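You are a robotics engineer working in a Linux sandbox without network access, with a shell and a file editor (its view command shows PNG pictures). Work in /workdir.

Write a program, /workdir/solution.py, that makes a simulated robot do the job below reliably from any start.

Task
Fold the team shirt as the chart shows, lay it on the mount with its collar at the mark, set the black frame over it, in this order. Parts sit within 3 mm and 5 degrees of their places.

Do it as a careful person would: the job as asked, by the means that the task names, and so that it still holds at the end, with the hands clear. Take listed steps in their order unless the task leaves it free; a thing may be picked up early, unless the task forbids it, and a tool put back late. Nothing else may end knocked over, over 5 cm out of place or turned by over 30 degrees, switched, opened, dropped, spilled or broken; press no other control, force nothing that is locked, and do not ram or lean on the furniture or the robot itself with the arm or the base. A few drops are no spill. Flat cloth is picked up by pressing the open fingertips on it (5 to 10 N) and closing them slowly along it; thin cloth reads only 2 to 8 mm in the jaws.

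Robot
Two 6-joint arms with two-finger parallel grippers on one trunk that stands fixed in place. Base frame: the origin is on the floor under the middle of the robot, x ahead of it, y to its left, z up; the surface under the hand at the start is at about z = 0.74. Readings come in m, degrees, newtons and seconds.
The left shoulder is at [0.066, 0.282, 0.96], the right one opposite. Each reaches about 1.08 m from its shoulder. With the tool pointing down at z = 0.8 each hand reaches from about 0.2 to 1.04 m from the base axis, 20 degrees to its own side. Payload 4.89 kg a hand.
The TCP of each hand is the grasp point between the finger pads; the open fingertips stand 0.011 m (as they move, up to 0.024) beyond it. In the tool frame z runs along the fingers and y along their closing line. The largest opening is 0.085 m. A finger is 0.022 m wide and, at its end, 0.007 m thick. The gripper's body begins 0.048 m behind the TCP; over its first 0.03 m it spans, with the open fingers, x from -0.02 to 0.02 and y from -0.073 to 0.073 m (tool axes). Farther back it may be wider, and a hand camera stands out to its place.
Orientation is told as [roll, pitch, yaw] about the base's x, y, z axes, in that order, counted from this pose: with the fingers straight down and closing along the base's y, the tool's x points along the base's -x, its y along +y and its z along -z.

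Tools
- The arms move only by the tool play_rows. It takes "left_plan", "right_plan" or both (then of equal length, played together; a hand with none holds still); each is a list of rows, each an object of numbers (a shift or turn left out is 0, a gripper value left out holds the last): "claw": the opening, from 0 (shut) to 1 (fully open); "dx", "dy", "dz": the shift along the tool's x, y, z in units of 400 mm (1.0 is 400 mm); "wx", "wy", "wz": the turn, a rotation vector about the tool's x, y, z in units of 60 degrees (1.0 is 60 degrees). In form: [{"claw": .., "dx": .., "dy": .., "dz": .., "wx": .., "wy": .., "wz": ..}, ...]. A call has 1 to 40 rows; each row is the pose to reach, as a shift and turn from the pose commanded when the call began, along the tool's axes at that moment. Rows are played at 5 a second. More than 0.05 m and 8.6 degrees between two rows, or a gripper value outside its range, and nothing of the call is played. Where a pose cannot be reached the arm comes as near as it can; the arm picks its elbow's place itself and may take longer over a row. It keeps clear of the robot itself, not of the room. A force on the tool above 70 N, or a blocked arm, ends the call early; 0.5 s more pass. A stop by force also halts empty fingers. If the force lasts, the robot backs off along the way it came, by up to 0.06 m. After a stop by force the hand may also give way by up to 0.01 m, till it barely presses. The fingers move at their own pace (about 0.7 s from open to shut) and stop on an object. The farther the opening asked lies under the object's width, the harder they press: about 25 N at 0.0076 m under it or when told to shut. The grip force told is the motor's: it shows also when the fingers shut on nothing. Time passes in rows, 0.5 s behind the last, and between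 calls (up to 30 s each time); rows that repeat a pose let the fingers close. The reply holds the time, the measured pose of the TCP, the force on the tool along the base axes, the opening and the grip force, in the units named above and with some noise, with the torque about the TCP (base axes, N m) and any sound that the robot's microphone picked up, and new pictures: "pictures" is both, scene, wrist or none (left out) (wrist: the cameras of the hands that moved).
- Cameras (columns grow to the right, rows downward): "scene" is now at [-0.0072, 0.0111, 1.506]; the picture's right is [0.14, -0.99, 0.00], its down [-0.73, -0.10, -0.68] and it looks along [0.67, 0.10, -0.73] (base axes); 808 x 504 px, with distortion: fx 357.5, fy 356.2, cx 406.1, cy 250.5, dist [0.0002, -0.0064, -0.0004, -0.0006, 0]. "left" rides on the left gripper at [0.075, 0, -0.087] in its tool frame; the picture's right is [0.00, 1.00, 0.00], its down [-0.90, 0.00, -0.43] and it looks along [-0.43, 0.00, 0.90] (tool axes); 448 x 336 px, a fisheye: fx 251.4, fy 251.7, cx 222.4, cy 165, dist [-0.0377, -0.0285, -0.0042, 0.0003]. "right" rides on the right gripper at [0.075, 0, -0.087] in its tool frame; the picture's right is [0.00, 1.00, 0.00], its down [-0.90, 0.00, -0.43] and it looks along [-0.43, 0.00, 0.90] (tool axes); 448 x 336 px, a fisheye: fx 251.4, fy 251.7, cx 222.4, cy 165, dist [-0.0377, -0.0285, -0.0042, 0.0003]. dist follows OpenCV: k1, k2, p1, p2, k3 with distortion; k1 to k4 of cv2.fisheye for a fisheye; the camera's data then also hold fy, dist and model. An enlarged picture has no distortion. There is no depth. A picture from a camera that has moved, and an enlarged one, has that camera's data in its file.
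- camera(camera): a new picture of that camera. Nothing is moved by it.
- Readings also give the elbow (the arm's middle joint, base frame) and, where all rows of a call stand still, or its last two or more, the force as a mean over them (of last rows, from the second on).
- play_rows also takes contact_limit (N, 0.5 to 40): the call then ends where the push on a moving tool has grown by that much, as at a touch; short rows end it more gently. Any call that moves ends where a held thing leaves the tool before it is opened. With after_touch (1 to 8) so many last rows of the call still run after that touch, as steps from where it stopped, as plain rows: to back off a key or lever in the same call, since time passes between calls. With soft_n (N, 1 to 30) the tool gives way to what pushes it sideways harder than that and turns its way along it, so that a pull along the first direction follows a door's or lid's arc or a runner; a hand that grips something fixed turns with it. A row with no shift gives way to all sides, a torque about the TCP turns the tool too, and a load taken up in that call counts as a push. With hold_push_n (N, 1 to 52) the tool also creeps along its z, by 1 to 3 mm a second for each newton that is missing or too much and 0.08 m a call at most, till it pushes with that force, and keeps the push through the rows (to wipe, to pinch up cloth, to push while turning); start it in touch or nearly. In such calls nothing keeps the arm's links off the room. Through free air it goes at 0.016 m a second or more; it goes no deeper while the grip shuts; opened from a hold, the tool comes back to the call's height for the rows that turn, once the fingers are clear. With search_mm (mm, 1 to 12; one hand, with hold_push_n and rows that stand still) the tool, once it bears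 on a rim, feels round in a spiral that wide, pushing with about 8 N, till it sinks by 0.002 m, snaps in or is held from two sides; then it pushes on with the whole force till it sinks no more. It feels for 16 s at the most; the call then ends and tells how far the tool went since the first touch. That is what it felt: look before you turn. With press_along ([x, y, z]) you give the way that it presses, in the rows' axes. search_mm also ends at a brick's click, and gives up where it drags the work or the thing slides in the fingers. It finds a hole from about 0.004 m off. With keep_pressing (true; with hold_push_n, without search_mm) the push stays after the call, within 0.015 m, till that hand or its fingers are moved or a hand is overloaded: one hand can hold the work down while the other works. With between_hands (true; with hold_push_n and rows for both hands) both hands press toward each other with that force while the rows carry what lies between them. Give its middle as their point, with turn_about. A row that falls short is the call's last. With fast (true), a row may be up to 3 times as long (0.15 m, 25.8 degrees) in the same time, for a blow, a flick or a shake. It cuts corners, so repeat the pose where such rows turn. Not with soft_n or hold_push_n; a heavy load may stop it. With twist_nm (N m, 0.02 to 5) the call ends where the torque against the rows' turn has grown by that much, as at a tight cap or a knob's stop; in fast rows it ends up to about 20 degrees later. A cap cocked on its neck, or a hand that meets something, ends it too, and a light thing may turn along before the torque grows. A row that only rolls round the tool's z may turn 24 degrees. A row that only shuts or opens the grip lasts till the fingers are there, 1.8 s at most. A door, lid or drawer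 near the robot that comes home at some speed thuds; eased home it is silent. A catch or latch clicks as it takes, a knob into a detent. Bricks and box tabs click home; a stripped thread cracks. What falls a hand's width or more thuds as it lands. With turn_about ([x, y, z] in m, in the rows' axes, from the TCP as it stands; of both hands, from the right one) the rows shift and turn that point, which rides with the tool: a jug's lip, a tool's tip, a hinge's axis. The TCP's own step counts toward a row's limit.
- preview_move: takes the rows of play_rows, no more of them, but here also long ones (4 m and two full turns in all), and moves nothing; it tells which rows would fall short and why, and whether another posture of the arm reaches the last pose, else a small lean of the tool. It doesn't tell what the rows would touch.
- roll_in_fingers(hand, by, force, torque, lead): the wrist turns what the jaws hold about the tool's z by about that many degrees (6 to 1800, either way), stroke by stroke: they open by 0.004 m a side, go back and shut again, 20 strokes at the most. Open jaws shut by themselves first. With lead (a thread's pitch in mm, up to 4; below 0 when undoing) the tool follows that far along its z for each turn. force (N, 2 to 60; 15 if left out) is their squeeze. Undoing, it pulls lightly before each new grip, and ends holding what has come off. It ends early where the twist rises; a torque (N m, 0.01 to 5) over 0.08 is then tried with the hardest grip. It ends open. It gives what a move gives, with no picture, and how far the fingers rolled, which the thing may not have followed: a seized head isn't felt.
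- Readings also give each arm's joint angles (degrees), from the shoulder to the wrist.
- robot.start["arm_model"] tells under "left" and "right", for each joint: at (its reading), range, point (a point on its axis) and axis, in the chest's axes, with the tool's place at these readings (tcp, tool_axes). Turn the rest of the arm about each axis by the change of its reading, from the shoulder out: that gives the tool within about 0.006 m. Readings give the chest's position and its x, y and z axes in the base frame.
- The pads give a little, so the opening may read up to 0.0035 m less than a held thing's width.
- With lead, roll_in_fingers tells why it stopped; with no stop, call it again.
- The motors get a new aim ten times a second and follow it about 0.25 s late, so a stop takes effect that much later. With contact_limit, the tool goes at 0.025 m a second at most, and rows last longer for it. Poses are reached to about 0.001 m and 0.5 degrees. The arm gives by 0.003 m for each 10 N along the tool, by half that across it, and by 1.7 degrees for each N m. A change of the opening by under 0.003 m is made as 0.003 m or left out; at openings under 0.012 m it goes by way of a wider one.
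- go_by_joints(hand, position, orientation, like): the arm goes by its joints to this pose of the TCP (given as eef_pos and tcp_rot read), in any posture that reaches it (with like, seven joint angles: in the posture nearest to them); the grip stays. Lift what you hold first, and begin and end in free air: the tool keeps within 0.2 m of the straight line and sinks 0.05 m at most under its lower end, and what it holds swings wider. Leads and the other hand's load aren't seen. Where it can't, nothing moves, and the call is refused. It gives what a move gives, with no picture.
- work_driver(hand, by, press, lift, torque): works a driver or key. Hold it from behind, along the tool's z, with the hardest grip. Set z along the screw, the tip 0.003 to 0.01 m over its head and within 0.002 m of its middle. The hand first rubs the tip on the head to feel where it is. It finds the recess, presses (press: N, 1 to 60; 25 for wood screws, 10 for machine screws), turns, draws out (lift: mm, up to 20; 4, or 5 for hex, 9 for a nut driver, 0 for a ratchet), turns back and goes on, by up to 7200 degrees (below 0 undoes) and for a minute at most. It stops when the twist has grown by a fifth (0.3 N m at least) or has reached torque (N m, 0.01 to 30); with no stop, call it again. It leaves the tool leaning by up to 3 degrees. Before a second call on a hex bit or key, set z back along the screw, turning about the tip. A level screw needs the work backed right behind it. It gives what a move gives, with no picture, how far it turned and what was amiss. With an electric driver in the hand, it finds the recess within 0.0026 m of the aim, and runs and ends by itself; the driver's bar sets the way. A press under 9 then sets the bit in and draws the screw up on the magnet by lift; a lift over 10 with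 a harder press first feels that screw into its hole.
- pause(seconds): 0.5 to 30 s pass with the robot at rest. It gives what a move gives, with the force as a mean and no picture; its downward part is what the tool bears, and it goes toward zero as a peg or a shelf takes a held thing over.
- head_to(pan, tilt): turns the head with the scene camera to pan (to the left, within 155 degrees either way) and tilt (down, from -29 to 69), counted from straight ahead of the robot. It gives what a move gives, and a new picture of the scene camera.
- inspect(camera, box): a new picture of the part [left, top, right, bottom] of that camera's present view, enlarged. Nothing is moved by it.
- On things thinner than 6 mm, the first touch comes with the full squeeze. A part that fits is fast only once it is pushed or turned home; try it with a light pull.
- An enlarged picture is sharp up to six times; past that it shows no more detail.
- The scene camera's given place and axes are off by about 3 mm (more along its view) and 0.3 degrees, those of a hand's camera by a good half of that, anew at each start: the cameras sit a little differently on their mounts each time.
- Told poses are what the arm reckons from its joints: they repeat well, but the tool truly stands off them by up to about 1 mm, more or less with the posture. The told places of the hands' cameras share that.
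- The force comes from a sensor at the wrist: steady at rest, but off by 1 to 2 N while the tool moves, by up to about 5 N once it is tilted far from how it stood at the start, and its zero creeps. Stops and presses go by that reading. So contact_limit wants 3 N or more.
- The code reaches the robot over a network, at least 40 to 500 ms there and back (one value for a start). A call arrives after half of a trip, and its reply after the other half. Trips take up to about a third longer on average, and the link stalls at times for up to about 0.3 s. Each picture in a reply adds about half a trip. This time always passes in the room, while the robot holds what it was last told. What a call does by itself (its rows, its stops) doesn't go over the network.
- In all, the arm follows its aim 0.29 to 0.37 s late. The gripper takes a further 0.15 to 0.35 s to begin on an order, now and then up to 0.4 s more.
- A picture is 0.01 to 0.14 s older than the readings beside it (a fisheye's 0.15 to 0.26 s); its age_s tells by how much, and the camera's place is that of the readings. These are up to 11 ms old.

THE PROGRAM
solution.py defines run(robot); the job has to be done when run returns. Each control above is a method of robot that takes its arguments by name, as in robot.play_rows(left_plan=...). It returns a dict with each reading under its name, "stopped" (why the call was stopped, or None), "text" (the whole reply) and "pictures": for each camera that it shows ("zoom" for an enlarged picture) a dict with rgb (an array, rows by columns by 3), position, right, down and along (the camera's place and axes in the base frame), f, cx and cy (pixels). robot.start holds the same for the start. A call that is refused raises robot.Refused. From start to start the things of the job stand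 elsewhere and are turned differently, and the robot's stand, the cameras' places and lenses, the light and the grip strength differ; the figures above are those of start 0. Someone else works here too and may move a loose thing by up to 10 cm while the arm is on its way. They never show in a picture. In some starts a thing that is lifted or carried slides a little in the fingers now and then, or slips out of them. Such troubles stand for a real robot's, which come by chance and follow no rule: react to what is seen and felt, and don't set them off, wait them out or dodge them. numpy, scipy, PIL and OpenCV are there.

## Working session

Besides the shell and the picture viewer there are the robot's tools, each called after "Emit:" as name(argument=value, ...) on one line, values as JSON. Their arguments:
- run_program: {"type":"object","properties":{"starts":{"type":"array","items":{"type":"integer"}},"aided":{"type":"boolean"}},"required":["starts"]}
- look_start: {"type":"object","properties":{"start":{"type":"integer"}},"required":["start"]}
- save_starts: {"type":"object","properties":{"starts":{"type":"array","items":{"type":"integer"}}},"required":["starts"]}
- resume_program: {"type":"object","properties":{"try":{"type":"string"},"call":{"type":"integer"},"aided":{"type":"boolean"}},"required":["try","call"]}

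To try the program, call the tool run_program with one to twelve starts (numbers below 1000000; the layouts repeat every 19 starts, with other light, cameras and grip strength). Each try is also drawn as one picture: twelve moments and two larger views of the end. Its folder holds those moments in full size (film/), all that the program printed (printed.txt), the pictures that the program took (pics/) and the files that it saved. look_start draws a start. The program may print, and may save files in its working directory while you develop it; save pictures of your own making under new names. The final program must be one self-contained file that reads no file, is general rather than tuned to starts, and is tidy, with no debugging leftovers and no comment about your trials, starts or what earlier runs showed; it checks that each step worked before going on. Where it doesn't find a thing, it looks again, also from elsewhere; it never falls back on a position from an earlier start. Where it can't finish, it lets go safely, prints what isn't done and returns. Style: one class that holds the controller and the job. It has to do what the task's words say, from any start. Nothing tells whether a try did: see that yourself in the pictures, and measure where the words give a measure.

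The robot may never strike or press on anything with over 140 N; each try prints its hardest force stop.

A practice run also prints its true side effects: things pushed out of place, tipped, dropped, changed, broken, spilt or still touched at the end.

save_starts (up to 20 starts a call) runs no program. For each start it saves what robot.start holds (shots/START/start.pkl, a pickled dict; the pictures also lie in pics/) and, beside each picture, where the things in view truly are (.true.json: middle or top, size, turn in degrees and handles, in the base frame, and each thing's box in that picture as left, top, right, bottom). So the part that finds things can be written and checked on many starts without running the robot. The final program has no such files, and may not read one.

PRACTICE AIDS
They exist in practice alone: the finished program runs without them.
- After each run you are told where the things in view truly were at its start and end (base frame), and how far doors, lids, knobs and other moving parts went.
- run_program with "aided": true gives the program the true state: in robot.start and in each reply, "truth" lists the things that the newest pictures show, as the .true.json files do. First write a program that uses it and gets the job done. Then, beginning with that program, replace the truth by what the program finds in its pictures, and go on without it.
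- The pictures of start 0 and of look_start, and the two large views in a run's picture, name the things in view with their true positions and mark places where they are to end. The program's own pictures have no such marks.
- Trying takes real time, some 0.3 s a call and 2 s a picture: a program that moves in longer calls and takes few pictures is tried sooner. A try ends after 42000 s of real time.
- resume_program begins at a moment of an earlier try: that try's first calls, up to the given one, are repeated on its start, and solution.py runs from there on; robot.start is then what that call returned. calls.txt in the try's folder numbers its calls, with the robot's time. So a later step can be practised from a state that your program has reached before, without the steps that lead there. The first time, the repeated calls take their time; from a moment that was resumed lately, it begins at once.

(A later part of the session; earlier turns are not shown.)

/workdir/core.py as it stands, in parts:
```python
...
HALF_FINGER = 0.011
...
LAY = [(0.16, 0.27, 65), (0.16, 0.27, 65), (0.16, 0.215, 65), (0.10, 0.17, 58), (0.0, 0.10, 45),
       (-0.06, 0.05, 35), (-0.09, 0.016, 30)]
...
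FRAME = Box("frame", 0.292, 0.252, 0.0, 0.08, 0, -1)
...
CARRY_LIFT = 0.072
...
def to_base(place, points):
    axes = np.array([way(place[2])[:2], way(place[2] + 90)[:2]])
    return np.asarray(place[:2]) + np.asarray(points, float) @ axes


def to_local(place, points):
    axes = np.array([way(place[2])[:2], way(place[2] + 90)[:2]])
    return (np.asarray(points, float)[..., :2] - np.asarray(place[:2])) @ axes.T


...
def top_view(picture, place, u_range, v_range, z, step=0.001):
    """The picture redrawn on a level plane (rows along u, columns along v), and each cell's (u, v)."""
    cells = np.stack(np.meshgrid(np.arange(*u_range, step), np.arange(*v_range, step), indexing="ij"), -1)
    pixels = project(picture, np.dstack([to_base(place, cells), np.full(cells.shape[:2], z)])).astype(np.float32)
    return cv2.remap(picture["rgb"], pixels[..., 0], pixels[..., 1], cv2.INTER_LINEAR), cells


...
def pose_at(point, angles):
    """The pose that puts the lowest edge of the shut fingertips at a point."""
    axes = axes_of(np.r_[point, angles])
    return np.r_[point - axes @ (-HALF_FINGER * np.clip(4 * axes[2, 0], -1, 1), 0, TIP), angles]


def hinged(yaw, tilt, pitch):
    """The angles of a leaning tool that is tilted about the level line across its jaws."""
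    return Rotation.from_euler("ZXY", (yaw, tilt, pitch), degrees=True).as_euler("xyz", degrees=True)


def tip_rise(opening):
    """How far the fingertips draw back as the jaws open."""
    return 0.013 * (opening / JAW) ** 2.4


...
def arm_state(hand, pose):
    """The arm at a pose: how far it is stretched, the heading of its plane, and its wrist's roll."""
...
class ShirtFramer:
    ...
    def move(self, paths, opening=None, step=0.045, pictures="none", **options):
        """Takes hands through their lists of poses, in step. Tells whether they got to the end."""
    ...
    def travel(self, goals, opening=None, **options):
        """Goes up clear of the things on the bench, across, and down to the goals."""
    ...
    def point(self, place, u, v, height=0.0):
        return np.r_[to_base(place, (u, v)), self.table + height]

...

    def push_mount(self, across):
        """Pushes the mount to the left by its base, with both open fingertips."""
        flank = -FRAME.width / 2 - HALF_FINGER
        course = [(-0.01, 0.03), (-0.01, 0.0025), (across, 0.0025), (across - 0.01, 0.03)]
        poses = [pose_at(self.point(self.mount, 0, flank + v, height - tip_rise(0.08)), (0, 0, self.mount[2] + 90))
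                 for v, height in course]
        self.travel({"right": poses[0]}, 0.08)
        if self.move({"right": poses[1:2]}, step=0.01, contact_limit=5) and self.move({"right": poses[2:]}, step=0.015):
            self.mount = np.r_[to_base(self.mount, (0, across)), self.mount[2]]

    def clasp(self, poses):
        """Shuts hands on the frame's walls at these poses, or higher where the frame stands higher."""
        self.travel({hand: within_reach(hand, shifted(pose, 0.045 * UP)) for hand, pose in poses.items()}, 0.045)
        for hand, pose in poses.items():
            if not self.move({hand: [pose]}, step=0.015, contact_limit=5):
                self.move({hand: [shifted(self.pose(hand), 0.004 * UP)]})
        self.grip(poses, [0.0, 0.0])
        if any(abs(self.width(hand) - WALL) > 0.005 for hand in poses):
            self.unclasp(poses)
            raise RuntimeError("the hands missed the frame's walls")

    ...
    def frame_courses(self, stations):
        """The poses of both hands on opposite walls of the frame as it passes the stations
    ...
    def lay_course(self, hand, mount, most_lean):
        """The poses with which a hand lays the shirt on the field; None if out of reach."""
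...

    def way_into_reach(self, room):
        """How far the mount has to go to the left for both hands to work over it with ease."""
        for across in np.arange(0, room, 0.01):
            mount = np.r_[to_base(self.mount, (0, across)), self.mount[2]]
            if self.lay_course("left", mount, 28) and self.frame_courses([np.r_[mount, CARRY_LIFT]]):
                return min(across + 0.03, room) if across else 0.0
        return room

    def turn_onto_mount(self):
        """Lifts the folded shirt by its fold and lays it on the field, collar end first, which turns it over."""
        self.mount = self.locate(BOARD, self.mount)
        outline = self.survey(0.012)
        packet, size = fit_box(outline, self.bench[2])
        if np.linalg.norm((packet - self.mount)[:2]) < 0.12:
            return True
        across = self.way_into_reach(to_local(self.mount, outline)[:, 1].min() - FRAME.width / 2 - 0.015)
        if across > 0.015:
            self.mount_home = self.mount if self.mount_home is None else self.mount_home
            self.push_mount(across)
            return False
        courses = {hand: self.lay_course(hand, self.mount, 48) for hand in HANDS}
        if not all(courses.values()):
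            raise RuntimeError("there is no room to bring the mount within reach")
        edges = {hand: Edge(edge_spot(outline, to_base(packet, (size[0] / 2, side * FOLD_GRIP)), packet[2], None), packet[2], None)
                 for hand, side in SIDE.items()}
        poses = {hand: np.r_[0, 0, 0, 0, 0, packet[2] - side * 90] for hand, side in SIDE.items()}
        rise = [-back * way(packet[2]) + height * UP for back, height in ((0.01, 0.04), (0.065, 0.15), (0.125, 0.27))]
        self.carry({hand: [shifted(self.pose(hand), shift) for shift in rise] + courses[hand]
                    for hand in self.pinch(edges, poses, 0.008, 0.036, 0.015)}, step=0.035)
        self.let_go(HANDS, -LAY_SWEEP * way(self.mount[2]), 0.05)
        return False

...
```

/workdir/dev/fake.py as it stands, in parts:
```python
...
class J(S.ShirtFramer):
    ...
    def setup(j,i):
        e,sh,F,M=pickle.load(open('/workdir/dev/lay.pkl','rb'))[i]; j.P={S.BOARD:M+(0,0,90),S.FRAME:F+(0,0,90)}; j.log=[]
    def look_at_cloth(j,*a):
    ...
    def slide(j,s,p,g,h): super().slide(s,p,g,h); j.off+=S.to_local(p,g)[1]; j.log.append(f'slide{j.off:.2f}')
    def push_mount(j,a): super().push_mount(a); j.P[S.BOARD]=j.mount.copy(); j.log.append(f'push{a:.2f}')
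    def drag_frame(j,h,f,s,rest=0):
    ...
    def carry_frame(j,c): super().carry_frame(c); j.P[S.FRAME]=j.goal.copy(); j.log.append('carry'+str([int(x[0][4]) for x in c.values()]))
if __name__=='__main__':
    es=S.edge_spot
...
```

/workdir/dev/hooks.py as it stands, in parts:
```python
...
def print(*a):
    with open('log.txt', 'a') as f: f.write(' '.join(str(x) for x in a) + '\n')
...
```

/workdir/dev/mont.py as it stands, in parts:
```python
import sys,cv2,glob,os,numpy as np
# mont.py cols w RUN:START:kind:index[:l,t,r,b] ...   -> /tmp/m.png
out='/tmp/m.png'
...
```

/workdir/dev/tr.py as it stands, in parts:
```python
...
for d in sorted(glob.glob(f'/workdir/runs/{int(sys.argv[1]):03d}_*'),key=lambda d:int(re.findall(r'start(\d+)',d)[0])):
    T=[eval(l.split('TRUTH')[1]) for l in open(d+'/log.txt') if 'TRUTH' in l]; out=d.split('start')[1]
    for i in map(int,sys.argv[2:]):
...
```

```bash
cd /workdir && python3 - <<'E'
from core import *
for dx in (0,-.05):
  m=np.array([.738,-.62,-6.]); m=np.r_[to_base(m,(dx,.33)),m[2]]; print(m)
  for u,h,t in LAY[1:]:
    print(u,h,t,[round(arm_state('left',pose_at(np.r_[to_base(m,(u,.068)),.756+h],hinged(m[2]-90,t,-p)))[0],3) for p in range(0,49,8)],[round(arm_state('left',pose_at(np.r_[to_base(m,(u,.068)),.756+h],hinged(m[2]-90,t,-p)))[2]) for p in (0,24,48)], np.round(arm_state('right',pose_at(np.r_[to_base(m,(u,-.068)),.756+h],hinged(m[2]+90,-t,0))),2))
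E
```

```text
[ 0.77249439 -0.29180777 -6.        ]
0.16 0.27 65 [np.float64(0.849), np.float64(0.832), np.float64(0.82), np.float64(0.811), np.float64(0.808), np.float64(0.81), np.float64(0.818)] [-76, -80, -82] [ 0.58 -6.   90.  ]
0.16 0.215 65 [np.float64(0.845), np.float64(0.828), np.float64(0.816), np.float64(0.808), np.float64(0.805), np.float64(0.807), np.float64(0.816)] [-76, -80, -82] [ 0.57 -6.   90.  ]
0.1 0.17 58 [np.float64(0.798), np.float64(0.782), np.float64(0.769), np.float64(0.76), np.float64(0.755), np.float64(0.756), np.float64(0.764)] [-72, -77, -79] [ 0.52 -6.   90.  ]
0.0 0.1 45 [np.float64(0.733), np.float64(0.716), np.float64(0.702), np.float64(0.69), np.float64(0.683), np.float64(0.681), np.float64(0.686)] [-64, -71, -74] [ 0.44 -6.   90.  ]
-0.06 0.05 35 [np.float64(0.705), np.float64(0.688), np.float64(0.672), np.float64(0.658), np.float64(0.649), np.float64(0.645), np.float64(0.647)] [-60, -67, -70] [ 0.4 -6.  90. ]
-0.09 0.016 30 [np.float64(0.694), np.float64(0.676), np.float64(0.66), np.float64(0.645), np.float64(0.635), np.float64(0.63), np.float64(0.632)] [-58, -65, -68] [ 0.39 -6.   90.  ]
[ 0.7227683  -0.28658135 -6.        ]
0.16 0.27 65 [np.float64(0.809), np.float64(0.792), np.float64(0.779), np.float64(0.769), np.float64(0.765), np.float64(0.766), np.float64(0.773)] [-75, -80, -81] [ 0.53 -6.   90.  ]
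0.16 0.215 65 [np.float64(0.805), np.float64(0.788), np.float64(0.775), np.float64(0.766), np.float64(0.762), np.float64(0.763), np.float64(0.771)] [-75, -80, -81] [ 0.52 -6.   90.  ]
0.1 0.17 58 [np.float64(0.759), np.float64(0.742), np.float64(0.728), np.float64(0.718), np.float64(0.713), np.float64(0.713), np.float64(0.72)] [-71, -76, -78] [ 0.47 -6.   90.  ]
0.0 0.1 45 [np.float64(0.696), np.float64(0.678), np.float64(0.663), np.float64(0.651), np.float64(0.642), np.float64(0.639), np.float64(0.643)] [-63, -70, -73] [ 0.39 -6.   90.  ]
-0.06 0.05 35 [np.float64(0.67), np.float64(0.651), np.float64(0.635), np.float64(0.62), np.float64(0.609), np.float64(0.604), np.float64(0.605)] [-58, -65, -68] [ 0.35 -6.   90.  ]
-0.09 0.016 30 [np.float64(0.659), np.float64(0.639), np.float64(0.623), np.float64(0.607), np.float64(0.596), np.float64(0.59), np.float64(0.591)] [-56, -63, -66] [ 0.34 -6.   90.  ]
```

```bash
cd /workdir && python3 - <<'E'
s=open('core.py').read()
a=s.index('    def push_mount('); b=s.index('    def clasp(')
s=s[:a]+'''    def push_mount(self, goal):
        """Pushes the mount to a place on its left, with both open fingertips against its base."""
        u, v = to_local(self.mount, goal)
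        touch = -np.array([u / v, 1]) * (FRAME.width / 2 + HALF_FINGER)
        course = [(self.mount, 0.01, 0.03), (self.mount, 0.01, 0.0025), (goal, 0, 0.0025), (goal, 0.01, 0.03)]
        poses = [pose_at(self.point(at, touch[0], touch[1] - gap, height - tip_rise(0.08)), (0, 0, at[2] + 90))
                 for at, gap, height in course]
        self.travel({"right": poses[0]}, 0.08)
        if self.move({"right": poses[1:2]}, step=0.01, contact_limit=5) and self.move({"right": poses[2:]}, step=0.015):
            self.mount = goal

'''+s[b:]
a=s.index('    def way_into_reach('); b=s.index('    def turn_onto_mount(')
s=s[:a]+'''    def place_in_reach(self, room):
        """The nearest place of the mount, within the room on its left, where both hands reach over it with ease."""
        slack = max(to_local(self.bench, self.mount)[0] - FRAME.length / 2 - 0.015, 0)
        places = [np.r_[to_base(self.mount, (-min(0.17 * across, slack), across)), self.mount[2]]
                  for across in np.arange(0, max(room, 0.01), 0.01)]
        for i, place in enumerate(places):
            if self.lay_course("left", place, 24) and self.frame_courses([np.r_[place, CARRY_LIFT]]):
                return places[:i + 3][-1] if i else place
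        return places[-1]

'''+s[b:]
s=s.replace('''        across = self.way_into_reach(to_local(self.mount, outline)[:, 1].min() - FRAME.width / 2 - 0.015)
        if across > 0.015:
''','''        goal = self.place_in_reach(to_local(self.mount, outline)[:, 1].min() - FRAME.width / 2 - 0.015)
        if np.linalg.norm((goal - self.mount)[:2]) > 0.015:
''').replace('self.push_mount(across)','self.push_mount(goal)').replace('self.lay_course(hand, self.mount, 48)','self.lay_course(hand, self.mount, 36)')
open('core.py','w').write(s)
f=open('dev/fake.py').read()
f=f.replace("super().push_mount(a); j.P[S.BOARD]=j.mount.copy(); j.log.append(f'push{a:.2f}')","j.log.append(f'push{S.to_local(j.mount,a).round(2)}'); super().push_mount(a); j.P[S.BOARD]=j.mount.copy()")
open('dev/fake.py','w').write(f)
E
./mk x4; python3 dev/fake.py  | cut -c1-300
```

```text
0 ; 417.4 ; [0,0] [-8,0] [0,-4] [0,0] push[-0.01  0.03] [0,0] drag carry[0,0] drag
1 ; 420.3 ; [0,0] [-24,0] [0,-4] [0,0] push[-0.02  0.13] [0,0] drag carry[0,0] drag
2 ; 419.5 ; [0,0] [-24,0] [0,-4] [0,0] push[-0.02  0.12] [0,0] drag carry[0,0] drag
3 ; 338.2 ; [0,0] [-4,0] [0,0] [0,0] [0,0] drag carry[0,0]
4 ; 345.7 ; [0,0] [0,0] [0,-28] [0,0] [0,0] drag carry[0,0]
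5 ; 344.9 ; [0,0] [-8,0] [0,-24] [0,0] [0,0] drag carry[0,0]
6 ; 341.6 ; [0,0] [0,0] [0,-8] [0,0] [0,0] drag carry[0,0]
7 ; 345.7 ; [0,0] [0,0] [0,-20] [0,0] [0,0] drag carry[0,0]
8 ; 347.9 ; [0,0] [0,0] [0,-32] [0,0] [0,0] drag carry[0,0]
9 ; 418.9 ; [0,0] [-16,0] [0,-8] [0,0] push[-0.01  0.04] [0,0] drag carry[0,0] drag
10 ; 344.1 ; [0,0] [0,0] [0,-16] [0,0] [0,0] drag carry[0,0]
11 ; 455.0 ; [0,0] [0,0] [-16,0] slide0.15 [0,0] push[-0.05  0.3 ] [0,0] drag carry[0,0] drag
12 ; 420.4 ; [0,0] [-20,0] [0,-16] [0,0] push[-0.03  0.15] [0,0] drag carry[0,0] drag
13 ; 417.4 ; [0,0] [-16,0] [0,0] [0,0] push[-0.02  0.12] [0,0] drag carry[0,0] drag
14 ; 421.1 ; [0,0] [-4,0] [0,-20] [0,0] push[-0.01  0.07] [0,0] drag carry[0,0] drag
15 ; 445.5 ; [0,0] [-4,0] [0,-32] slide-0.13 [0,0] push[-0.01  0.05] [0,0] drag carry[0,0] drag
16 ; 417.7 ; [0,0] [-16,0] [0,-4] [0,0] push[-0.01  0.06] [0,0] drag carry[0,0] drag
17 ; 420.1 ; [0,0] [-12,0] [0,-8] [0,0] push[-0.01  0.06] [0,0] drag carry[0,0] drag
18 ; 421.9 ; [0,0] [-24,0] [0,-4] [0,0] push[-0.03  0.16] [0,0] drag carry[0,0] drag
```

Emit:
run_program(starts=[231,252,273,285,305,334,240,262,284,293,317,337], aided=true)

```text
start 231: the program ran to its end; ended at 523 s after 194 calls; force stops 0; side effects: none; picture: runs/014_start231/film.png
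truly, at the start (base frame, m): red team shirt middle [0.712, 0.017, 0.742], its own corners (two of the hem, then the upper outer ends) [[0.481, 0.186, 0.742], [0.478, -0.147, 0.742], [0.824, -0.236, 0.743], [0.829, 0.268, 0.743]], the middle of its top edge [0.914, 0.015, 0.742], 100% lying open; black box frame middle [0.698, 0.44, 0.78], turned 83.0 degrees; shirt mount middle [0.631, -0.409, 0.748], turned -94.0 degrees
truly, at the end (base frame, m): red team shirt middle [0.625, -0.392, 0.77], its own corners (two of the hem, then the upper outer ends) [[0.721, -0.358, 0.76], [0.705, -0.472, 0.761], [0.676, -0.366, 0.772], [0.669, -0.449, 0.774]], the middle of its top edge [0.74, -0.394, 0.758], 27% lying open; black box frame middle [0.632, -0.409, 0.788], turned 87.0 degrees; shirt mount middle [0.631, -0.409, 0.748], turned -93.0 degrees
truly, parts that move: white mailer left inner wall turns from 90 (shut) to 0 (open) degrees: -0 at the start, -0 to -0 on the way, -0 at the end; white mailer left wall top turns from 90 (shut) to 0 (open) degrees: -0 at the start, -0 to -0 on the way, -0 at the end; white mailer left front ear turns from 90 (shut) to 0 (open) degrees: 0 at the start, 0 to 0 on the way, 0 at the end; white mailer left outer wall turns from 90 (shut) to 0 (open) degrees: 0 at the start, 0 to 0 on the way, 0 at the end

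start 252: the program ran to its end; ended at 838 s after 302 calls; force stops 0; side effects: none; picture: runs/014_start252/film.png
truly, at the start (base frame, m): red team shirt middle [0.763, 0.083, 0.742], its own corners (two of the hem, then the upper outer ends) [[0.52, 0.232, 0.742], [0.544, -0.1, 0.742], [0.896, -0.161, 0.743], [0.86, 0.343, 0.743]], the middle of its top edge [0.966, 0.097, 0.742], 100% lying open; black box frame middle [0.736, 0.557, 0.78], turned -51.0 degrees; shirt mount middle [0.717, -0.348, 0.748], turned -89.0 degrees
truly, at the end (base frame, m): red team shirt middle [0.705, -0.371, 0.769], its own corners (two of the hem, then the upper outer ends) [[0.794, -0.297, 0.767], [0.825, -0.414, 0.766], [0.723, -0.317, 0.762], [0.726, -0.425, 0.772]], the middle of its top edge [0.825, -0.398, 0.767], 29% lying open; black box frame middle [0.692, -0.02, 0.78], turned -35.0 degrees
truly, parts that move: white mailer left inner wall turns from 90 (shut) to 0 (open) degrees: -0 at the start, -0 to -0 on the way, -0 at the end; white mailer left wall top turns from 90 (shut) to 0 (open) degrees: -0 at the start, -0 to -0 on the way, -0 at the end

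start 273: the program ran to its end; ended at 561 s after 215 calls; force stops 0; side effects: none; picture: runs/014_start273/film.png
truly, at the start (base frame, m): red team shirt middle [0.725, 0.11, 0.742], its own corners (two of the hem, then the upper outer ends) [[0.469, 0.235, 0.742], [0.525, -0.093, 0.742], [0.881, -0.119, 0.743], [0.796, 0.378, 0.743]], the middle of its top edge [0.925, 0.144, 0.742], 100% lying open; black box frame middle [0.605, 0.569, 0.78], turned -118.0 degrees; shirt mount middle [0.722, -0.323, 0.748], turned -83.0 degrees
truly, at the end (base frame, m): red team shirt middle [0.714, -0.332, 0.769], its own corners (two of the hem, then the upper outer ends) [[0.819, -0.276, 0.762], [0.82, -0.374, 0.764], [0.729, -0.285, 0.774], [0.764, -0.371, 0.769]], the middle of its top edge [0.825, -0.313, 0.761], 26% lying open; black box frame middle [0.721, -0.321, 0.788], turned -83.0 degrees
truly, parts that move: white mailer left inner wall turns from 90 (shut) to 0 (open) degrees: -0 at the start, -0 to -0 on the way, -0 at the end; white mailer left wall top turns from 90 (shut) to 0 (open) degrees: -0 at the start, -0 to -0 on the way, -0 at the end; white mailer left front ear turns from 90 (shut) to 0 (open) degrees: 0 at the start, 0 to 0 on the way, 0 at the end; white mailer left outer wall turns from 90 (shut) to 0 (open) degrees: 0 at the start, 0 to 0 on the way, 0 at the end

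start 285: the program ran to its end; ended at 1112 s after 378 calls; force stops 0; side effects: none; picture: runs/014_start285/film.png
truly, at the start (base frame, m): red team shirt middle [0.732, 0.012, 0.742], its own corners (two of the hem, then the upper outer ends) [[0.499, 0.178, 0.742], [0.5, -0.155, 0.742], [0.847, -0.24, 0.743], [0.845, 0.265, 0.743]], the middle of its top edge [0.934, 0.013, 0.742], 100% lying open; black box frame middle [0.742, 0.494, 0.78], turned -162.0 degrees; shirt mount middle [0.656, -0.415, 0.748], turned -93.0 degrees; shirt chart middle [1.016, -0.369, 0.873], turned -91.0 degrees
truly, at the end (base frame, m): red team shirt middle [0.653, -0.358, 0.768], its own corners (two of the hem, then the upper outer ends) [[0.757, -0.33, 0.761], [0.708, -0.464, 0.771], [0.719, -0.315, 0.766], [0.696, -0.397, 0.77]], the middle of its top edge [0.772, -0.302, 0.766], 31% lying open; black box frame middle [0.657, -0.374, 0.793], turned -93.0 degrees; shirt mount middle [0.659, -0.374, 0.748], turned -93.0 degrees
truly, parts that move: white mailer left inner wall turns from 90 (shut) to 0 (open) degrees: -0 at the start, -0 to -0 on the way, -0 at the end; white mailer left wall top turns from 90 (shut) to 0 (open) degrees: -0 at the start, -0 to -0 on the way, -0 at the end; white mailer left outer wall turns from 90 (shut) to 0 (open) degrees: 0 at the start, 0 to 0 on the way, 0 at the end; white mailer left back ear turns from 90 (shut) to 0 (open) degrees: 0 at the start, 0 to 0 on the way, 0 at the end; white mailer left lid wing turns from 90 (shut) to 0 (open) degrees: 0 at the start, 0 to 0 on the way, 0 at the end

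start 305: the program ran to its end; ended at 572 s after 231 calls; force stops 0; side effects: none; picture: runs/014_start305/film.png
truly, at the start (base frame, m): red team shirt middle [0.781, -0.073, 0.742], its own corners (two of the hem, then the upper outer ends) [[0.557, 0.103, 0.742], [0.542, -0.23, 0.742], [0.885, -0.33, 0.743], [0.906, 0.174, 0.743]], the middle of its top edge [0.984, -0.082, 0.742], 100% lying open; black box frame middle [0.775, 0.411, 0.78], turned -169.0 degrees; shirt mount middle [0.686, -0.497, 0.748], turned -95.0 degrees
truly, at the end (base frame, m): red team shirt middle [0.677, -0.482, 0.768], its own corners (two of the hem, then the upper outer ends) [[0.781, -0.449, 0.765], [0.748, -0.616, 0.769], [0.732, -0.438, 0.767], [0.684, -0.523, 0.777]], the middle of its top edge [0.796, -0.462, 0.758], 30% lying open; black box frame middle [0.684, -0.499, 0.788], turned -96.0 degrees; shirt mount middle [0.683, -0.498, 0.748], turned -96.0 degrees
truly, parts that move: white mailer left inner wall turns from 90 (shut) to 0 (open) degrees: -0 at the start, -0 to -0 on the way, -0 at the end; white mailer left outer wall turns from 90 (shut) to 0 (open) degrees: 0 at the start, 0 to 0 on the way, 0 at the end; white mailer left wall top turns from 90 (shut) to 0 (open) degrees: -0 at the start, -0 to -0 on the way, -0 at the end; white mailer left back ear turns from 90 (shut) to 0 (open) degrees: 0 at the start, 0 to 0 on the way, 0 at the end

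start 334: the program ran to its end; ended at 441 s after 174 calls; force stops 0; side effects: none; picture: runs/014_start334/film.png
truly, at the start (base frame, m): red team shirt middle [0.834, -0.197, 0.742], its own corners (two of the hem, then the upper outer ends) [[0.61, -0.02, 0.742], [0.595, -0.352, 0.742], [0.937, -0.454, 0.743], [0.96, 0.05, 0.743]], the middle of its top edge [1.037, -0.206, 0.742], 100% lying open; black box frame middle [0.825, 0.265, 0.78], turned 164.0 degrees
truly, at the end (base frame, m): red team shirt middle [0.747, -0.07, 0.747], its own corners (two of the hem, then the upper outer ends) [[0.972, -0.055, 0.756], [0.962, -0.128, 0.745], [0.642, -0.002, 0.766], [0.644, -0.084, 0.759]], the middle of its top edge [0.553, -0.057, 0.726], 50% lying open; black box frame middle [0.819, 0.269, 0.78], turned 163.0 degrees

start 240: the program ran to its end; ended at 611 s after 232 calls; force stops 0; side effects: none; picture: runs/014_start240/film.png
truly, at the start (base frame, m): red team shirt middle [0.823, -0.032, 0.742], its own corners (two of the hem, then the upper outer ends) [[0.573, 0.108, 0.742], [0.611, -0.223, 0.742], [0.965, -0.269, 0.743], [0.908, 0.232, 0.743]], the middle of its top edge [1.024, -0.009, 0.742], 100% lying open; black box frame middle [0.821, 0.475, 0.78], turned -50.0 degrees
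truly, at the end (base frame, m): red team shirt middle [0.797, -0.435, 0.771], its own corners (two of the hem, then the upper outer ends) [[0.886, -0.381, 0.76], [0.886, -0.486, 0.763], [0.82, -0.375, 0.767], [0.832, -0.467, 0.776]], the middle of its top edge [0.912, -0.425, 0.758], 26% lying open; black box frame middle [0.808, -0.428, 0.788], turned 93.0 degrees
truly, parts that move: white mailer left inner wall turns from 90 (shut) to 0 (open) degrees: -0 at the start, -0 to -0 on the way, -0 at the end; white mailer left wall top turns from 90 (shut) to 0 (open) degrees: -0 at the start, -0 to -0 on the way, -0 at the end; white mailer left outer wall turns from 90 (shut) to 0 (open) degrees: 0 at the start, 0 to 0 on the way, 0 at the end; white mailer left back ear turns from 90 (shut) to 0 (open) degrees: 0 at the start, 0 to 0 on the way, 0 at the end; white mailer left front ear turns from 90 (shut) to 0 (open) degrees: 0 at the start, 0 to 0 on the way, 0 at the end; white mailer left lid wing turns from 90 (shut) to 0 (open) degrees: 0 at the start, 0 to 0 on the way, 0 at the end

start 262: the program ran to its end; ended at 621 s after 245 calls; force stops 0; side effects: none; picture: runs/014_start262/film.png
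truly, at the start (base frame, m): red team shirt middle [0.83, 0.134, 0.742], its own corners (two of the hem, then the upper outer ends) [[0.573, 0.259, 0.742], [0.63, -0.069, 0.742], [0.986, -0.095, 0.743], [0.9, 0.402, 0.743]], the middle of its top edge [1.03, 0.168, 0.742], 100% lying open; black box frame middle [0.694, 0.605, 0.78], turned -160.0 degrees
truly, at the end (base frame, m): red team shirt middle [0.814, -0.284, 0.768], its own corners (two of the hem, then the upper outer ends) [[0.904, -0.231, 0.761], [0.901, -0.372, 0.766], [0.867, -0.247, 0.767], [0.869, -0.336, 0.774]], the middle of its top edge [0.931, -0.25, 0.758], 30% lying open; black box frame middle [0.826, -0.3, 0.788], turned -83.0 degrees
truly, parts that move: white mailer left inner wall turns from 90 (shut) to 0 (open) degrees: -0 at the start, -0 to -0 on the way, -0 at the end; white mailer left wall top turns from 90 (shut) to 0 (open) degrees: -0 at the start, -0 to -0 on the way, -0 at the end; white mailer left outer wall turns from 90 (shut) to 0 (open) degrees: 0 at the start, 0 to 0 on the way, 0 at the end; white mailer left back ear turns from 90 (shut) to 0 (open) degrees: 0 at the start, 0 to 0 on the way, 0 at the end; white mailer left front ear turns from 90 (shut) to 0 (open) degrees: 0 at the start, 0 to 0 on the way, 0 at the end; white mailer left lid wing turns from 90 (shut) to 0 (open) degrees: 0 at the start, 0 to 0 on the way, 0 at the end

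start 284: the program ran to its end; ended at 618 s after 235 calls; force stops 0; side effects: none; picture: runs/014_start284/film.png
truly, at the start (base frame, m): red team shirt middle [0.748, -0.091, 0.742], its own corners (two of the hem, then the upper outer ends) [[0.512, 0.07, 0.742], [0.52, -0.262, 0.742], [0.868, -0.341, 0.743], [0.857, 0.164, 0.743]], the middle of its top edge [0.95, -0.087, 0.742], 100% lying open; black box frame middle [0.662, 0.394, 0.78], turned -14.0 degrees
truly, at the end (base frame, m): red team shirt middle [0.726, -0.494, 0.768], its own corners (two of the hem, then the upper outer ends) [[0.836, -0.443, 0.765], [0.836, -0.542, 0.761], [0.753, -0.432, 0.765], [0.759, -0.552, 0.77]], the middle of its top edge [0.836, -0.477, 0.764], 27% lying open; black box frame middle [0.739, -0.5, 0.788], turned 92.0 degrees
truly, parts that move: white mailer left inner wall turns from 90 (shut) to 0 (open) degrees: -0 at the start, -0 to -0 on the way, -0 at the end; white mailer left wall top turns from 90 (shut) to 0 (open) degrees: -0 at the start, -0 to -0 on the way, -0 at the end; white mailer left outer wall turns from 90 (shut) to 0 (open) degrees: 0 at the start, 0 to 0 on the way, 0 at the end; white mailer left lid wing turns from 90 (shut) to 0 (open) degrees: 0 at the start, 0 to 0 on the way, 0 at the end; white mailer left back ear turns from 90 (shut) to 0 (open) degrees: 0 at the start, 0 to 0 on the way, 0 at the end; white mailer left front ear turns from 90 (shut) to 0 (open) degrees: 0 at the start, 0 to 0 on the way, 0 at the end

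start 293: the program ran to its end; ended at 520 s after 191 calls; force stops 0; side effects: none; picture: runs/014_start293/film.png
truly, at the start (base frame, m): red team shirt middle [0.752, 0.13, 0.742], its own corners (two of the hem, then the upper outer ends) [[0.499, 0.26, 0.742], [0.548, -0.069, 0.742], [0.903, -0.103, 0.743], [0.828, 0.396, 0.743]], the middle of its top edge [0.953, 0.16, 0.742], 100% lying open; black box frame middle [0.721, 0.566, 0.78], turned 95.0 degrees; shirt mount middle [0.74, -0.304, 0.748], turned -84.0 degrees
truly, at the end (base frame, m): red team shirt middle [0.722, -0.291, 0.769], its own corners (two of the hem, then the upper outer ends) [[0.821, -0.243, 0.76], [0.815, -0.353, 0.761], [0.741, -0.231, 0.765], [0.757, -0.341, 0.772]], the middle of its top edge [0.836, -0.268, 0.758], 26% lying open; black box frame middle [0.739, -0.303, 0.788], turned 96.0 degrees
truly, parts that move: white mailer left inner wall turns from 90 (shut) to 0 (open) degrees: -0 at the start, -0 to -0 on the way, -0 at the end; white mailer left wall top turns from 90 (shut) to 0 (open) degrees: -0 at the start, -0 to -0 on the way, -0 at the end; white mailer left front ear turns from 90 (shut) to 0 (open) degrees: 0 at the start, 0 to 0 on the way, 0 at the end; white mailer left outer wall turns from 90 (shut) to 0 (open) degrees: 0 at the start, 0 to 0 on the way, 0 at the end

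start 317: the program ran to its end; ended at 634 s after 230 calls; force stops 0; side effects: none; picture: runs/014_start317/film.png
truly, at the start (base frame, m): red team shirt middle [0.692, -0.099, 0.742], its own corners (two of the hem, then the upper outer ends) [[0.446, 0.047, 0.742], [0.475, -0.285, 0.742], [0.828, -0.341, 0.743], [0.784, 0.162, 0.743]], the middle of its top edge [0.894, -0.082, 0.742], 100% lying open; black box frame middle [0.656, 0.374, 0.78], turned 154.0 degrees; shirt mount middle [0.652, -0.531, 0.748], turned -88.0 degrees
truly, at the end (base frame, m): red team shirt middle [0.644, -0.526, 0.769], its own corners (two of the hem, then the upper outer ends) [[0.74, -0.462, 0.762], [0.742, -0.585, 0.761], [0.709, -0.504, 0.761], [0.684, -0.581, 0.775]], the middle of its top edge [0.754, -0.504, 0.758], 28% lying open; black box frame middle [0.653, -0.533, 0.788], turned -87.0 degrees; shirt mount middle [0.654, -0.532, 0.748], turned -87.0 degrees; brass clip middle [0.647, 0.699, 0.763], turned -88.0 degrees
truly, parts that move: white mailer left inner wall turns from 90 (shut) to 0 (open) degrees: -0 at the start, -0 to -0 on the way, -0 at the end; white mailer left back ear turns from 90 (shut) to 0 (open) degrees: 0 at the start, 0 to 0 on the way, 0 at the end; white mailer left wall top turns from 90 (shut) to 0 (open) degrees: -0 at the start, -0 to -0 on the way, -0 at the end; white mailer left outer wall turns from 90 (shut) to 0 (open) degrees: 0 at the start, 0 to 0 on the way, 0 at the end; white mailer left front ear turns from 90 (shut) to 0 (open) degrees: 0 at the start, 0 to 0 on the way, 0 at the end

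start 337: the program ran to its end; ended at 589 s after 235 calls; force stops 0; side effects: none; picture: runs/014_start337/film.png
truly, at the start (base frame, m): red team shirt middle [0.776, 0.06, 0.742], its own corners (two of the hem, then the upper outer ends) [[0.52, 0.187, 0.742], [0.574, -0.141, 0.742], [0.93, -0.17, 0.743], [0.848, 0.328, 0.743]], the middle of its top edge [0.976, 0.093, 0.742], 100% lying open; black box frame middle [0.722, 0.523, 0.78], turned 163.0 degrees; shirt mount middle [0.769, -0.373, 0.748], turned -84.0 degrees
truly, at the end (base frame, m): red team shirt middle [0.757, -0.365, 0.769], its own corners (two of the hem, then the upper outer ends) [[0.86, -0.312, 0.763], [0.855, -0.421, 0.772], [0.8, -0.328, 0.765], [0.799, -0.422, 0.769]], the middle of its top edge [0.869, -0.357, 0.758], 28% lying open; black box frame middle [0.769, -0.373, 0.788], turned -84.0 degrees
truly, parts that move: white mailer left inner wall turns from 90 (shut) to 0 (open) degrees: -0 at the start, -0 to -0 on the way, -0 at the end; white mailer left wall top turns from 90 (shut) to 0 (open) degrees: -0 at the start, -0 to -0 on the way, -0 at the end; white mailer left outer wall turns from 90 (shut) to 0 (open) degrees: 0 at the start, 0 to 0 on the way, 0 at the end; white mailer left back ear turns from 90 (shut) to 0 (open) degrees: 0 at the start, 0 to 0 on the way, 0 at the end; white mailer left front ear turns from 90 (shut) to 0 (open) degrees: 0 at the start, 0 to 0 on the way, 0 at the end; white mailer left lid wing turns from 90 (shut) to 0 (open) degrees: 0 at the start, 0 to 0 on the way, 0 at the end
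```

```bash
cd /workdir; cat > dev/keep.sh <<'E'
#!/bin/sh
for d in /workdir/runs/$(printf %03d $1)_*; do k=/workdir/dev/keep/$(basename $d); mkdir -p $k; cp -r $d/pics $d/log.txt $k/; done
E
chmod +x dev/keep.sh; dev/keep.sh 14; du -sh dev/keep
cat > dev/sv.py <<'E'
# sv.py RUN cols step[:k],... [starts] -> rectified wrist survey views (k-th survey of that step) to /tmp/m.png
import sys,glob,re; sys.path[:0]=['/workdir','/workdir/dev']
from core import *
import vis
def nums(l): return np.array([float(x) for x in re.findall(r'-?\d+\.\d*(?:e-?\d+)?',l)])
def surveys(d):
    out={}; pics=[]; mount=[]
    for l in open(d+'/log.txt'):
        m=re.match(r'#(\d+) play_rows grip<overhead<survey',l)
        if m: pics.append(int(m[1]))
        m=re.match(r'#\d+ \w+ (\S+)',l)
        if 'STEP' in l: step=l.split()[1]
        if 'BOX mount fish' in l: mount.append(nums(l)[:3])
        if 'FIT' in l and pics:
            f=nums(l); kind='strip' if f[3]>.3 else 'packet'
            if mount and np.linalg.norm(np.mean(mount[-2:],0)[:2]-f[:2])<.1: kind='laid'; f[:3]=np.mean(mount[-2:],0)
            out.setdefault(kind,[]).append((pics,f)); pics=[]
    return out
def load(d,n): return vis.load([f for f in glob.glob(f'{d}/pics/{n:03d}_*.png')][0])
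if __name__=='__main__':
    ims=[]; cols=int(sys.argv[2])
    for d in sorted(glob.glob(f'/workdir/dev/keep/{int(sys.argv[1]):03d}_*')):
        st=d.split('start')[1]
        if sys.argv[4:] and st not in sys.argv[4:]: continue
        S=surveys(d)
        for kind in sys.argv[3].split(','):
            kind,k=(kind+':-1').split(':')[:2]
            v=np.zeros((320,300,3),np.uint8)
            if kind in S:
                pics,f=S[kind][int(k)]; sc=1.6 if kind=='strip' else 1
                v=top_view(load(d,pics[0]),f[:3],(-.16*sc,.16*sc),(-.15*sc,.15*sc),.768 if kind=='laid' else .75,.001*sc)[0][:320,:300][::-1,::-1,::-1].copy()
                a,b=int(90/sc),int((225 if sc>1 else 110)/sc); cv2.rectangle(v,(150-a,160-b),(150+a,160+b),(255,128,0),1)
            cv2.putText(v,st+' '+kind,(3,13),0,.5,(0,0,0),1); ims.append(v)
    while len(ims)%cols: ims.append(ims[0]*0)
    cv2.imwrite('/tmp/m.png',np.vstack([np.hstack(ims[i:i+cols]) for i in range(0,len(ims),cols)]))
E
for d in runs/014_*; do echo "$(basename $d | cut -c10-) $(grep -E 'variant|PACKET' $d/log.txt | tr '\n' ' ') $(grep TRUTH $d/log.txt | grep -o "top_z':[0-9.]*" | cut -c9- | tr '\n' ' ')"; grep -E 'Trying|No hold|Stopped|Error' $d/log.txt | sort | uniq -c | cut -c1-130; done; python3 dev/sv.py 14 6 packet,laid
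```

```text
454M	dev/keep
231 variant 0.015 0 PACKET [0.0068 0.0173] 6.25 [0.2431 0.2106]  .748 .748 .767 .767 .755 .755 .758 .758 .765 .765 .774 .774 .794 .794 
240 variant 0.015 0 PACKET [ 0.0039 -0.0066] 3.9999999999999996 [0.233  0.1884]  .748 .748 .765 .765 .755 .755 .761 .761 .769 .769 .776 .776 .776 .804 .804 
252 variant 0.024 1 PACKET [ 0.0019 -0.0161] -20.0 [0.2487 0.2444]  .748 .748 .762 .762 .769 .758 .764 .764 .766 .766 .778 .778 .795 .795 
      1 Stopped because the frame is not where the head sees it. Not done: set the frame over it; leave the mount in its place.
      8 Trying again: the frame is not where the head sees it.
      1 Trying again: the hands have no hold.
262 variant 0.024 1 PACKET [0.0047 0.0134] 4.25 [0.2431 0.2266]  .748 .748 .766 .766 .753 .753 .764 .764 .764 .764 .763 .775 .775 .775 .793 .793 
273 variant 0.015 2 PACKET [ 0.0031 -0.0069] -0.75 [0.2282 0.1993]  .748 .748 .767 .767 .764 .759 .765 .765 .769 .769 .768 .777 .777 .789 .789 
      1 Trying again: the hands have no hold.
284 variant 0.015 2 PACKET [0.001  0.0019] 2.5 [0.2285 0.1962]  .748 .748 .771 .771 .757 .757 .76 .76 .766 .766 .778 .778 .778 .789 .789 
285 variant 0.024 0 PACKET [0.0017 0.024 ] 19.25 [0.2551 0.2485]  .748 .748 .769 .769 .755 .755 .761 .761 .766 .766 .777 .777 .777 .795 .795 
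      1 Stopped because it still doesn't look right. Not done: set the frame over it; leave the mount in its place.
293 variant 0.024 0 PACKET [-0.0037  0.0143] 1.75 [0.2227 0.1919]  .748 .748 .766 .766 .757 .757 .76 .76 .764 .764 .781 .781 .792 .792 
305 variant 0.015 1 PACKET [0.0032 0.0117] 15.5 [0.2549 0.2607]  .748 .748 .766 .766 .753 .753 .762 .762 .766 .766 .775 .775 .775 .792 .792 
317 variant 0.015 1 PACKET [-0.0008  0.0055] -3.75 [0.2348 0.2086]  .748 .748 .763 .763 .757 .757 .765 .765 .766 .766 .775 .775 .775 .791 .791 
334 variant 0.024 2  .748 .748 .767 .767 .767 .759 .763 .763 .773 .773 .771 .766 .766 .766 .766 
      2 No hold on the cloth: an arm did not get to its place.
      1 Stopped because the hands have no hold. Not done: fold the hem up; turn the shirt over onto the mount; square it on the fi
      6 Trying again: the hands have no hold.
337 variant 0.024 2 PACKET [0.0001 0.0047] -8.25 [0.2289 0.2013]  .748 .748 .766 .766 .756 .756 .761 .761 .768 .768 .783 .783 .783 .79 .79 Traceback (most recent call last):
  File "/workdir/dev/sv.py", line 31, in <module>
    v=top_view(load(d,pics[0]),f[:3],(-.16*sc,.16*sc),(-.15*sc,.15*sc),.768 if kind=='laid' else .75,.001*sc)[0][:320,:300][::-1,::-1,::-1].copy()
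               ~~~~^^^^^^^^^^^
  File "/workdir/dev/sv.py", line 19, in load
    def load(d,n): return vis.load([f for f in glob.glob(f'{d}/pics/{n:03d}_*.png')][0])
                                   ~~~~~~~~~~~~~~~~~~~~~~~~~~~~~~~~~~~~~~~~~~~~~~~~~^^^
IndexError: list index out of range
```

View /tmp/m.png

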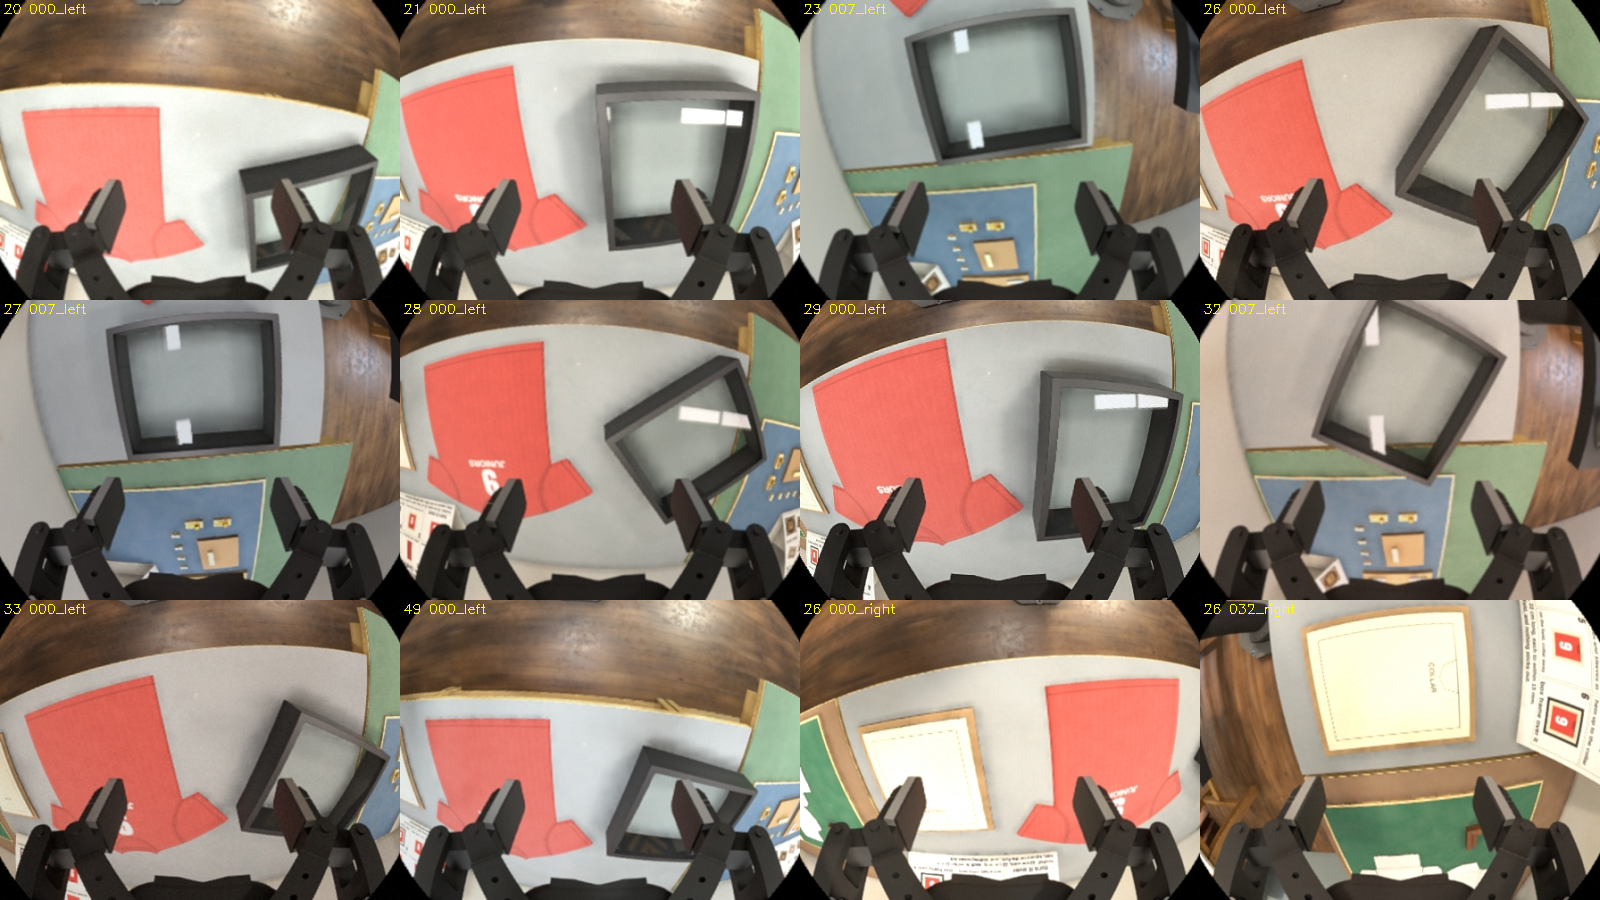

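```bash
cd /workdir && rm /tmp/m.png; ls dev/keep/014_start231/pics | grep png | tr '\n' ' ' | cut -c1-900; echo; grep -o '^#[0-9]* play_rows grip<overhead<survey' dev/keep/014_start231/log.txt | cut -d' ' -f1 | tr '\n' ' '; head -c 400 dev/keep/014_start231/pics/002_scene.json | tr -d ' \n'; df -h /workdir | tail -1
```

```text
000_left.png 000_right.png 000_scene.png 002_scene.png 003_zoom.png 005_scene.png 007_scene.png 009_scene.png 011_scene.png 012_zoom.png 016_left.png 016_right.png 026_scene.png 027_zoom.png 029_scene.png 030_zoom.png 037_scene.png 038_zoom.png 040_scene.png 041_zoom.png 045_right.png 053_left.png 062_scene.png 063_zoom.png 065_scene.png 066_zoom.png 070_left.png 077_right.png 086_scene.png 087_zoom.png 089_scene.png 090_zoom.png 093_right.png 096_right.png 100_left.png 100_right.png 108_scene.png 109_zoom.png 112_right.png 115_right.png 117_scene.png 120_right.png 123_right.png 125_scene.png 126_zoom.png 129_right.png 132_right.png 135_left.png 135_right.png 145_right.png 147_right.png 149_scene.png 150_zoom.png 153_right.png 155_right.png 159_right.png 161_right.png 163_scene.png 164_zoom.png 167_right.png 169_right.png 172_scene.png 175_left.png 177_left.png 186_scene.png 189_right.pn

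#78 #80 #94 #96 #109 #111 #130 #132 #143 #145 {"position":[-0.0048,-0.0001,1.509],"right":[-0.0012,-1.0,0.0],"down":[-0.7079,0.0009,-0.7063],"along":[0.7063,-0.0008,-0.7079],"f":354.0,"cx":406.1,"cy":250.5,"fy":352.7,"dist":[0.0002,-0.0064,-0.0004,-0.0006,0],"model":"radial","age_s":0.04}/dev/vda        252G  3.0G   79G   4% /
```

```bash
cd /workdir && python3 - <<'E'
s=open('dev/sv.py').read()
s=s.replace("def load(d,n): return vis.load([f for f in glob.glob(f'{d}/pics/{n:03d}_*.png')][0])","""def files(d,n):
    calls=[int(m[1]) for l in open(d+'/log.txt') for m in [re.match(r'#(\\d+) (head_to|inspect|camera|play_rows grip<overhead|play_rows grip<pinch)',l)] if m]
    ks=sorted({f.split('/')[-1][:3] for f in glob.glob(d+'/pics/*.png')})[1:]
    return sorted(glob.glob(f'{d}/pics/{ks[calls.index(n)]}_*.png'))
def load(d,n): return vis.load(files(d,n)[0])""")
open('dev/sv.py','w').write(s)
E
python3 dev/sv.py 14 6 packet,laid
```

```text
(no output)
```

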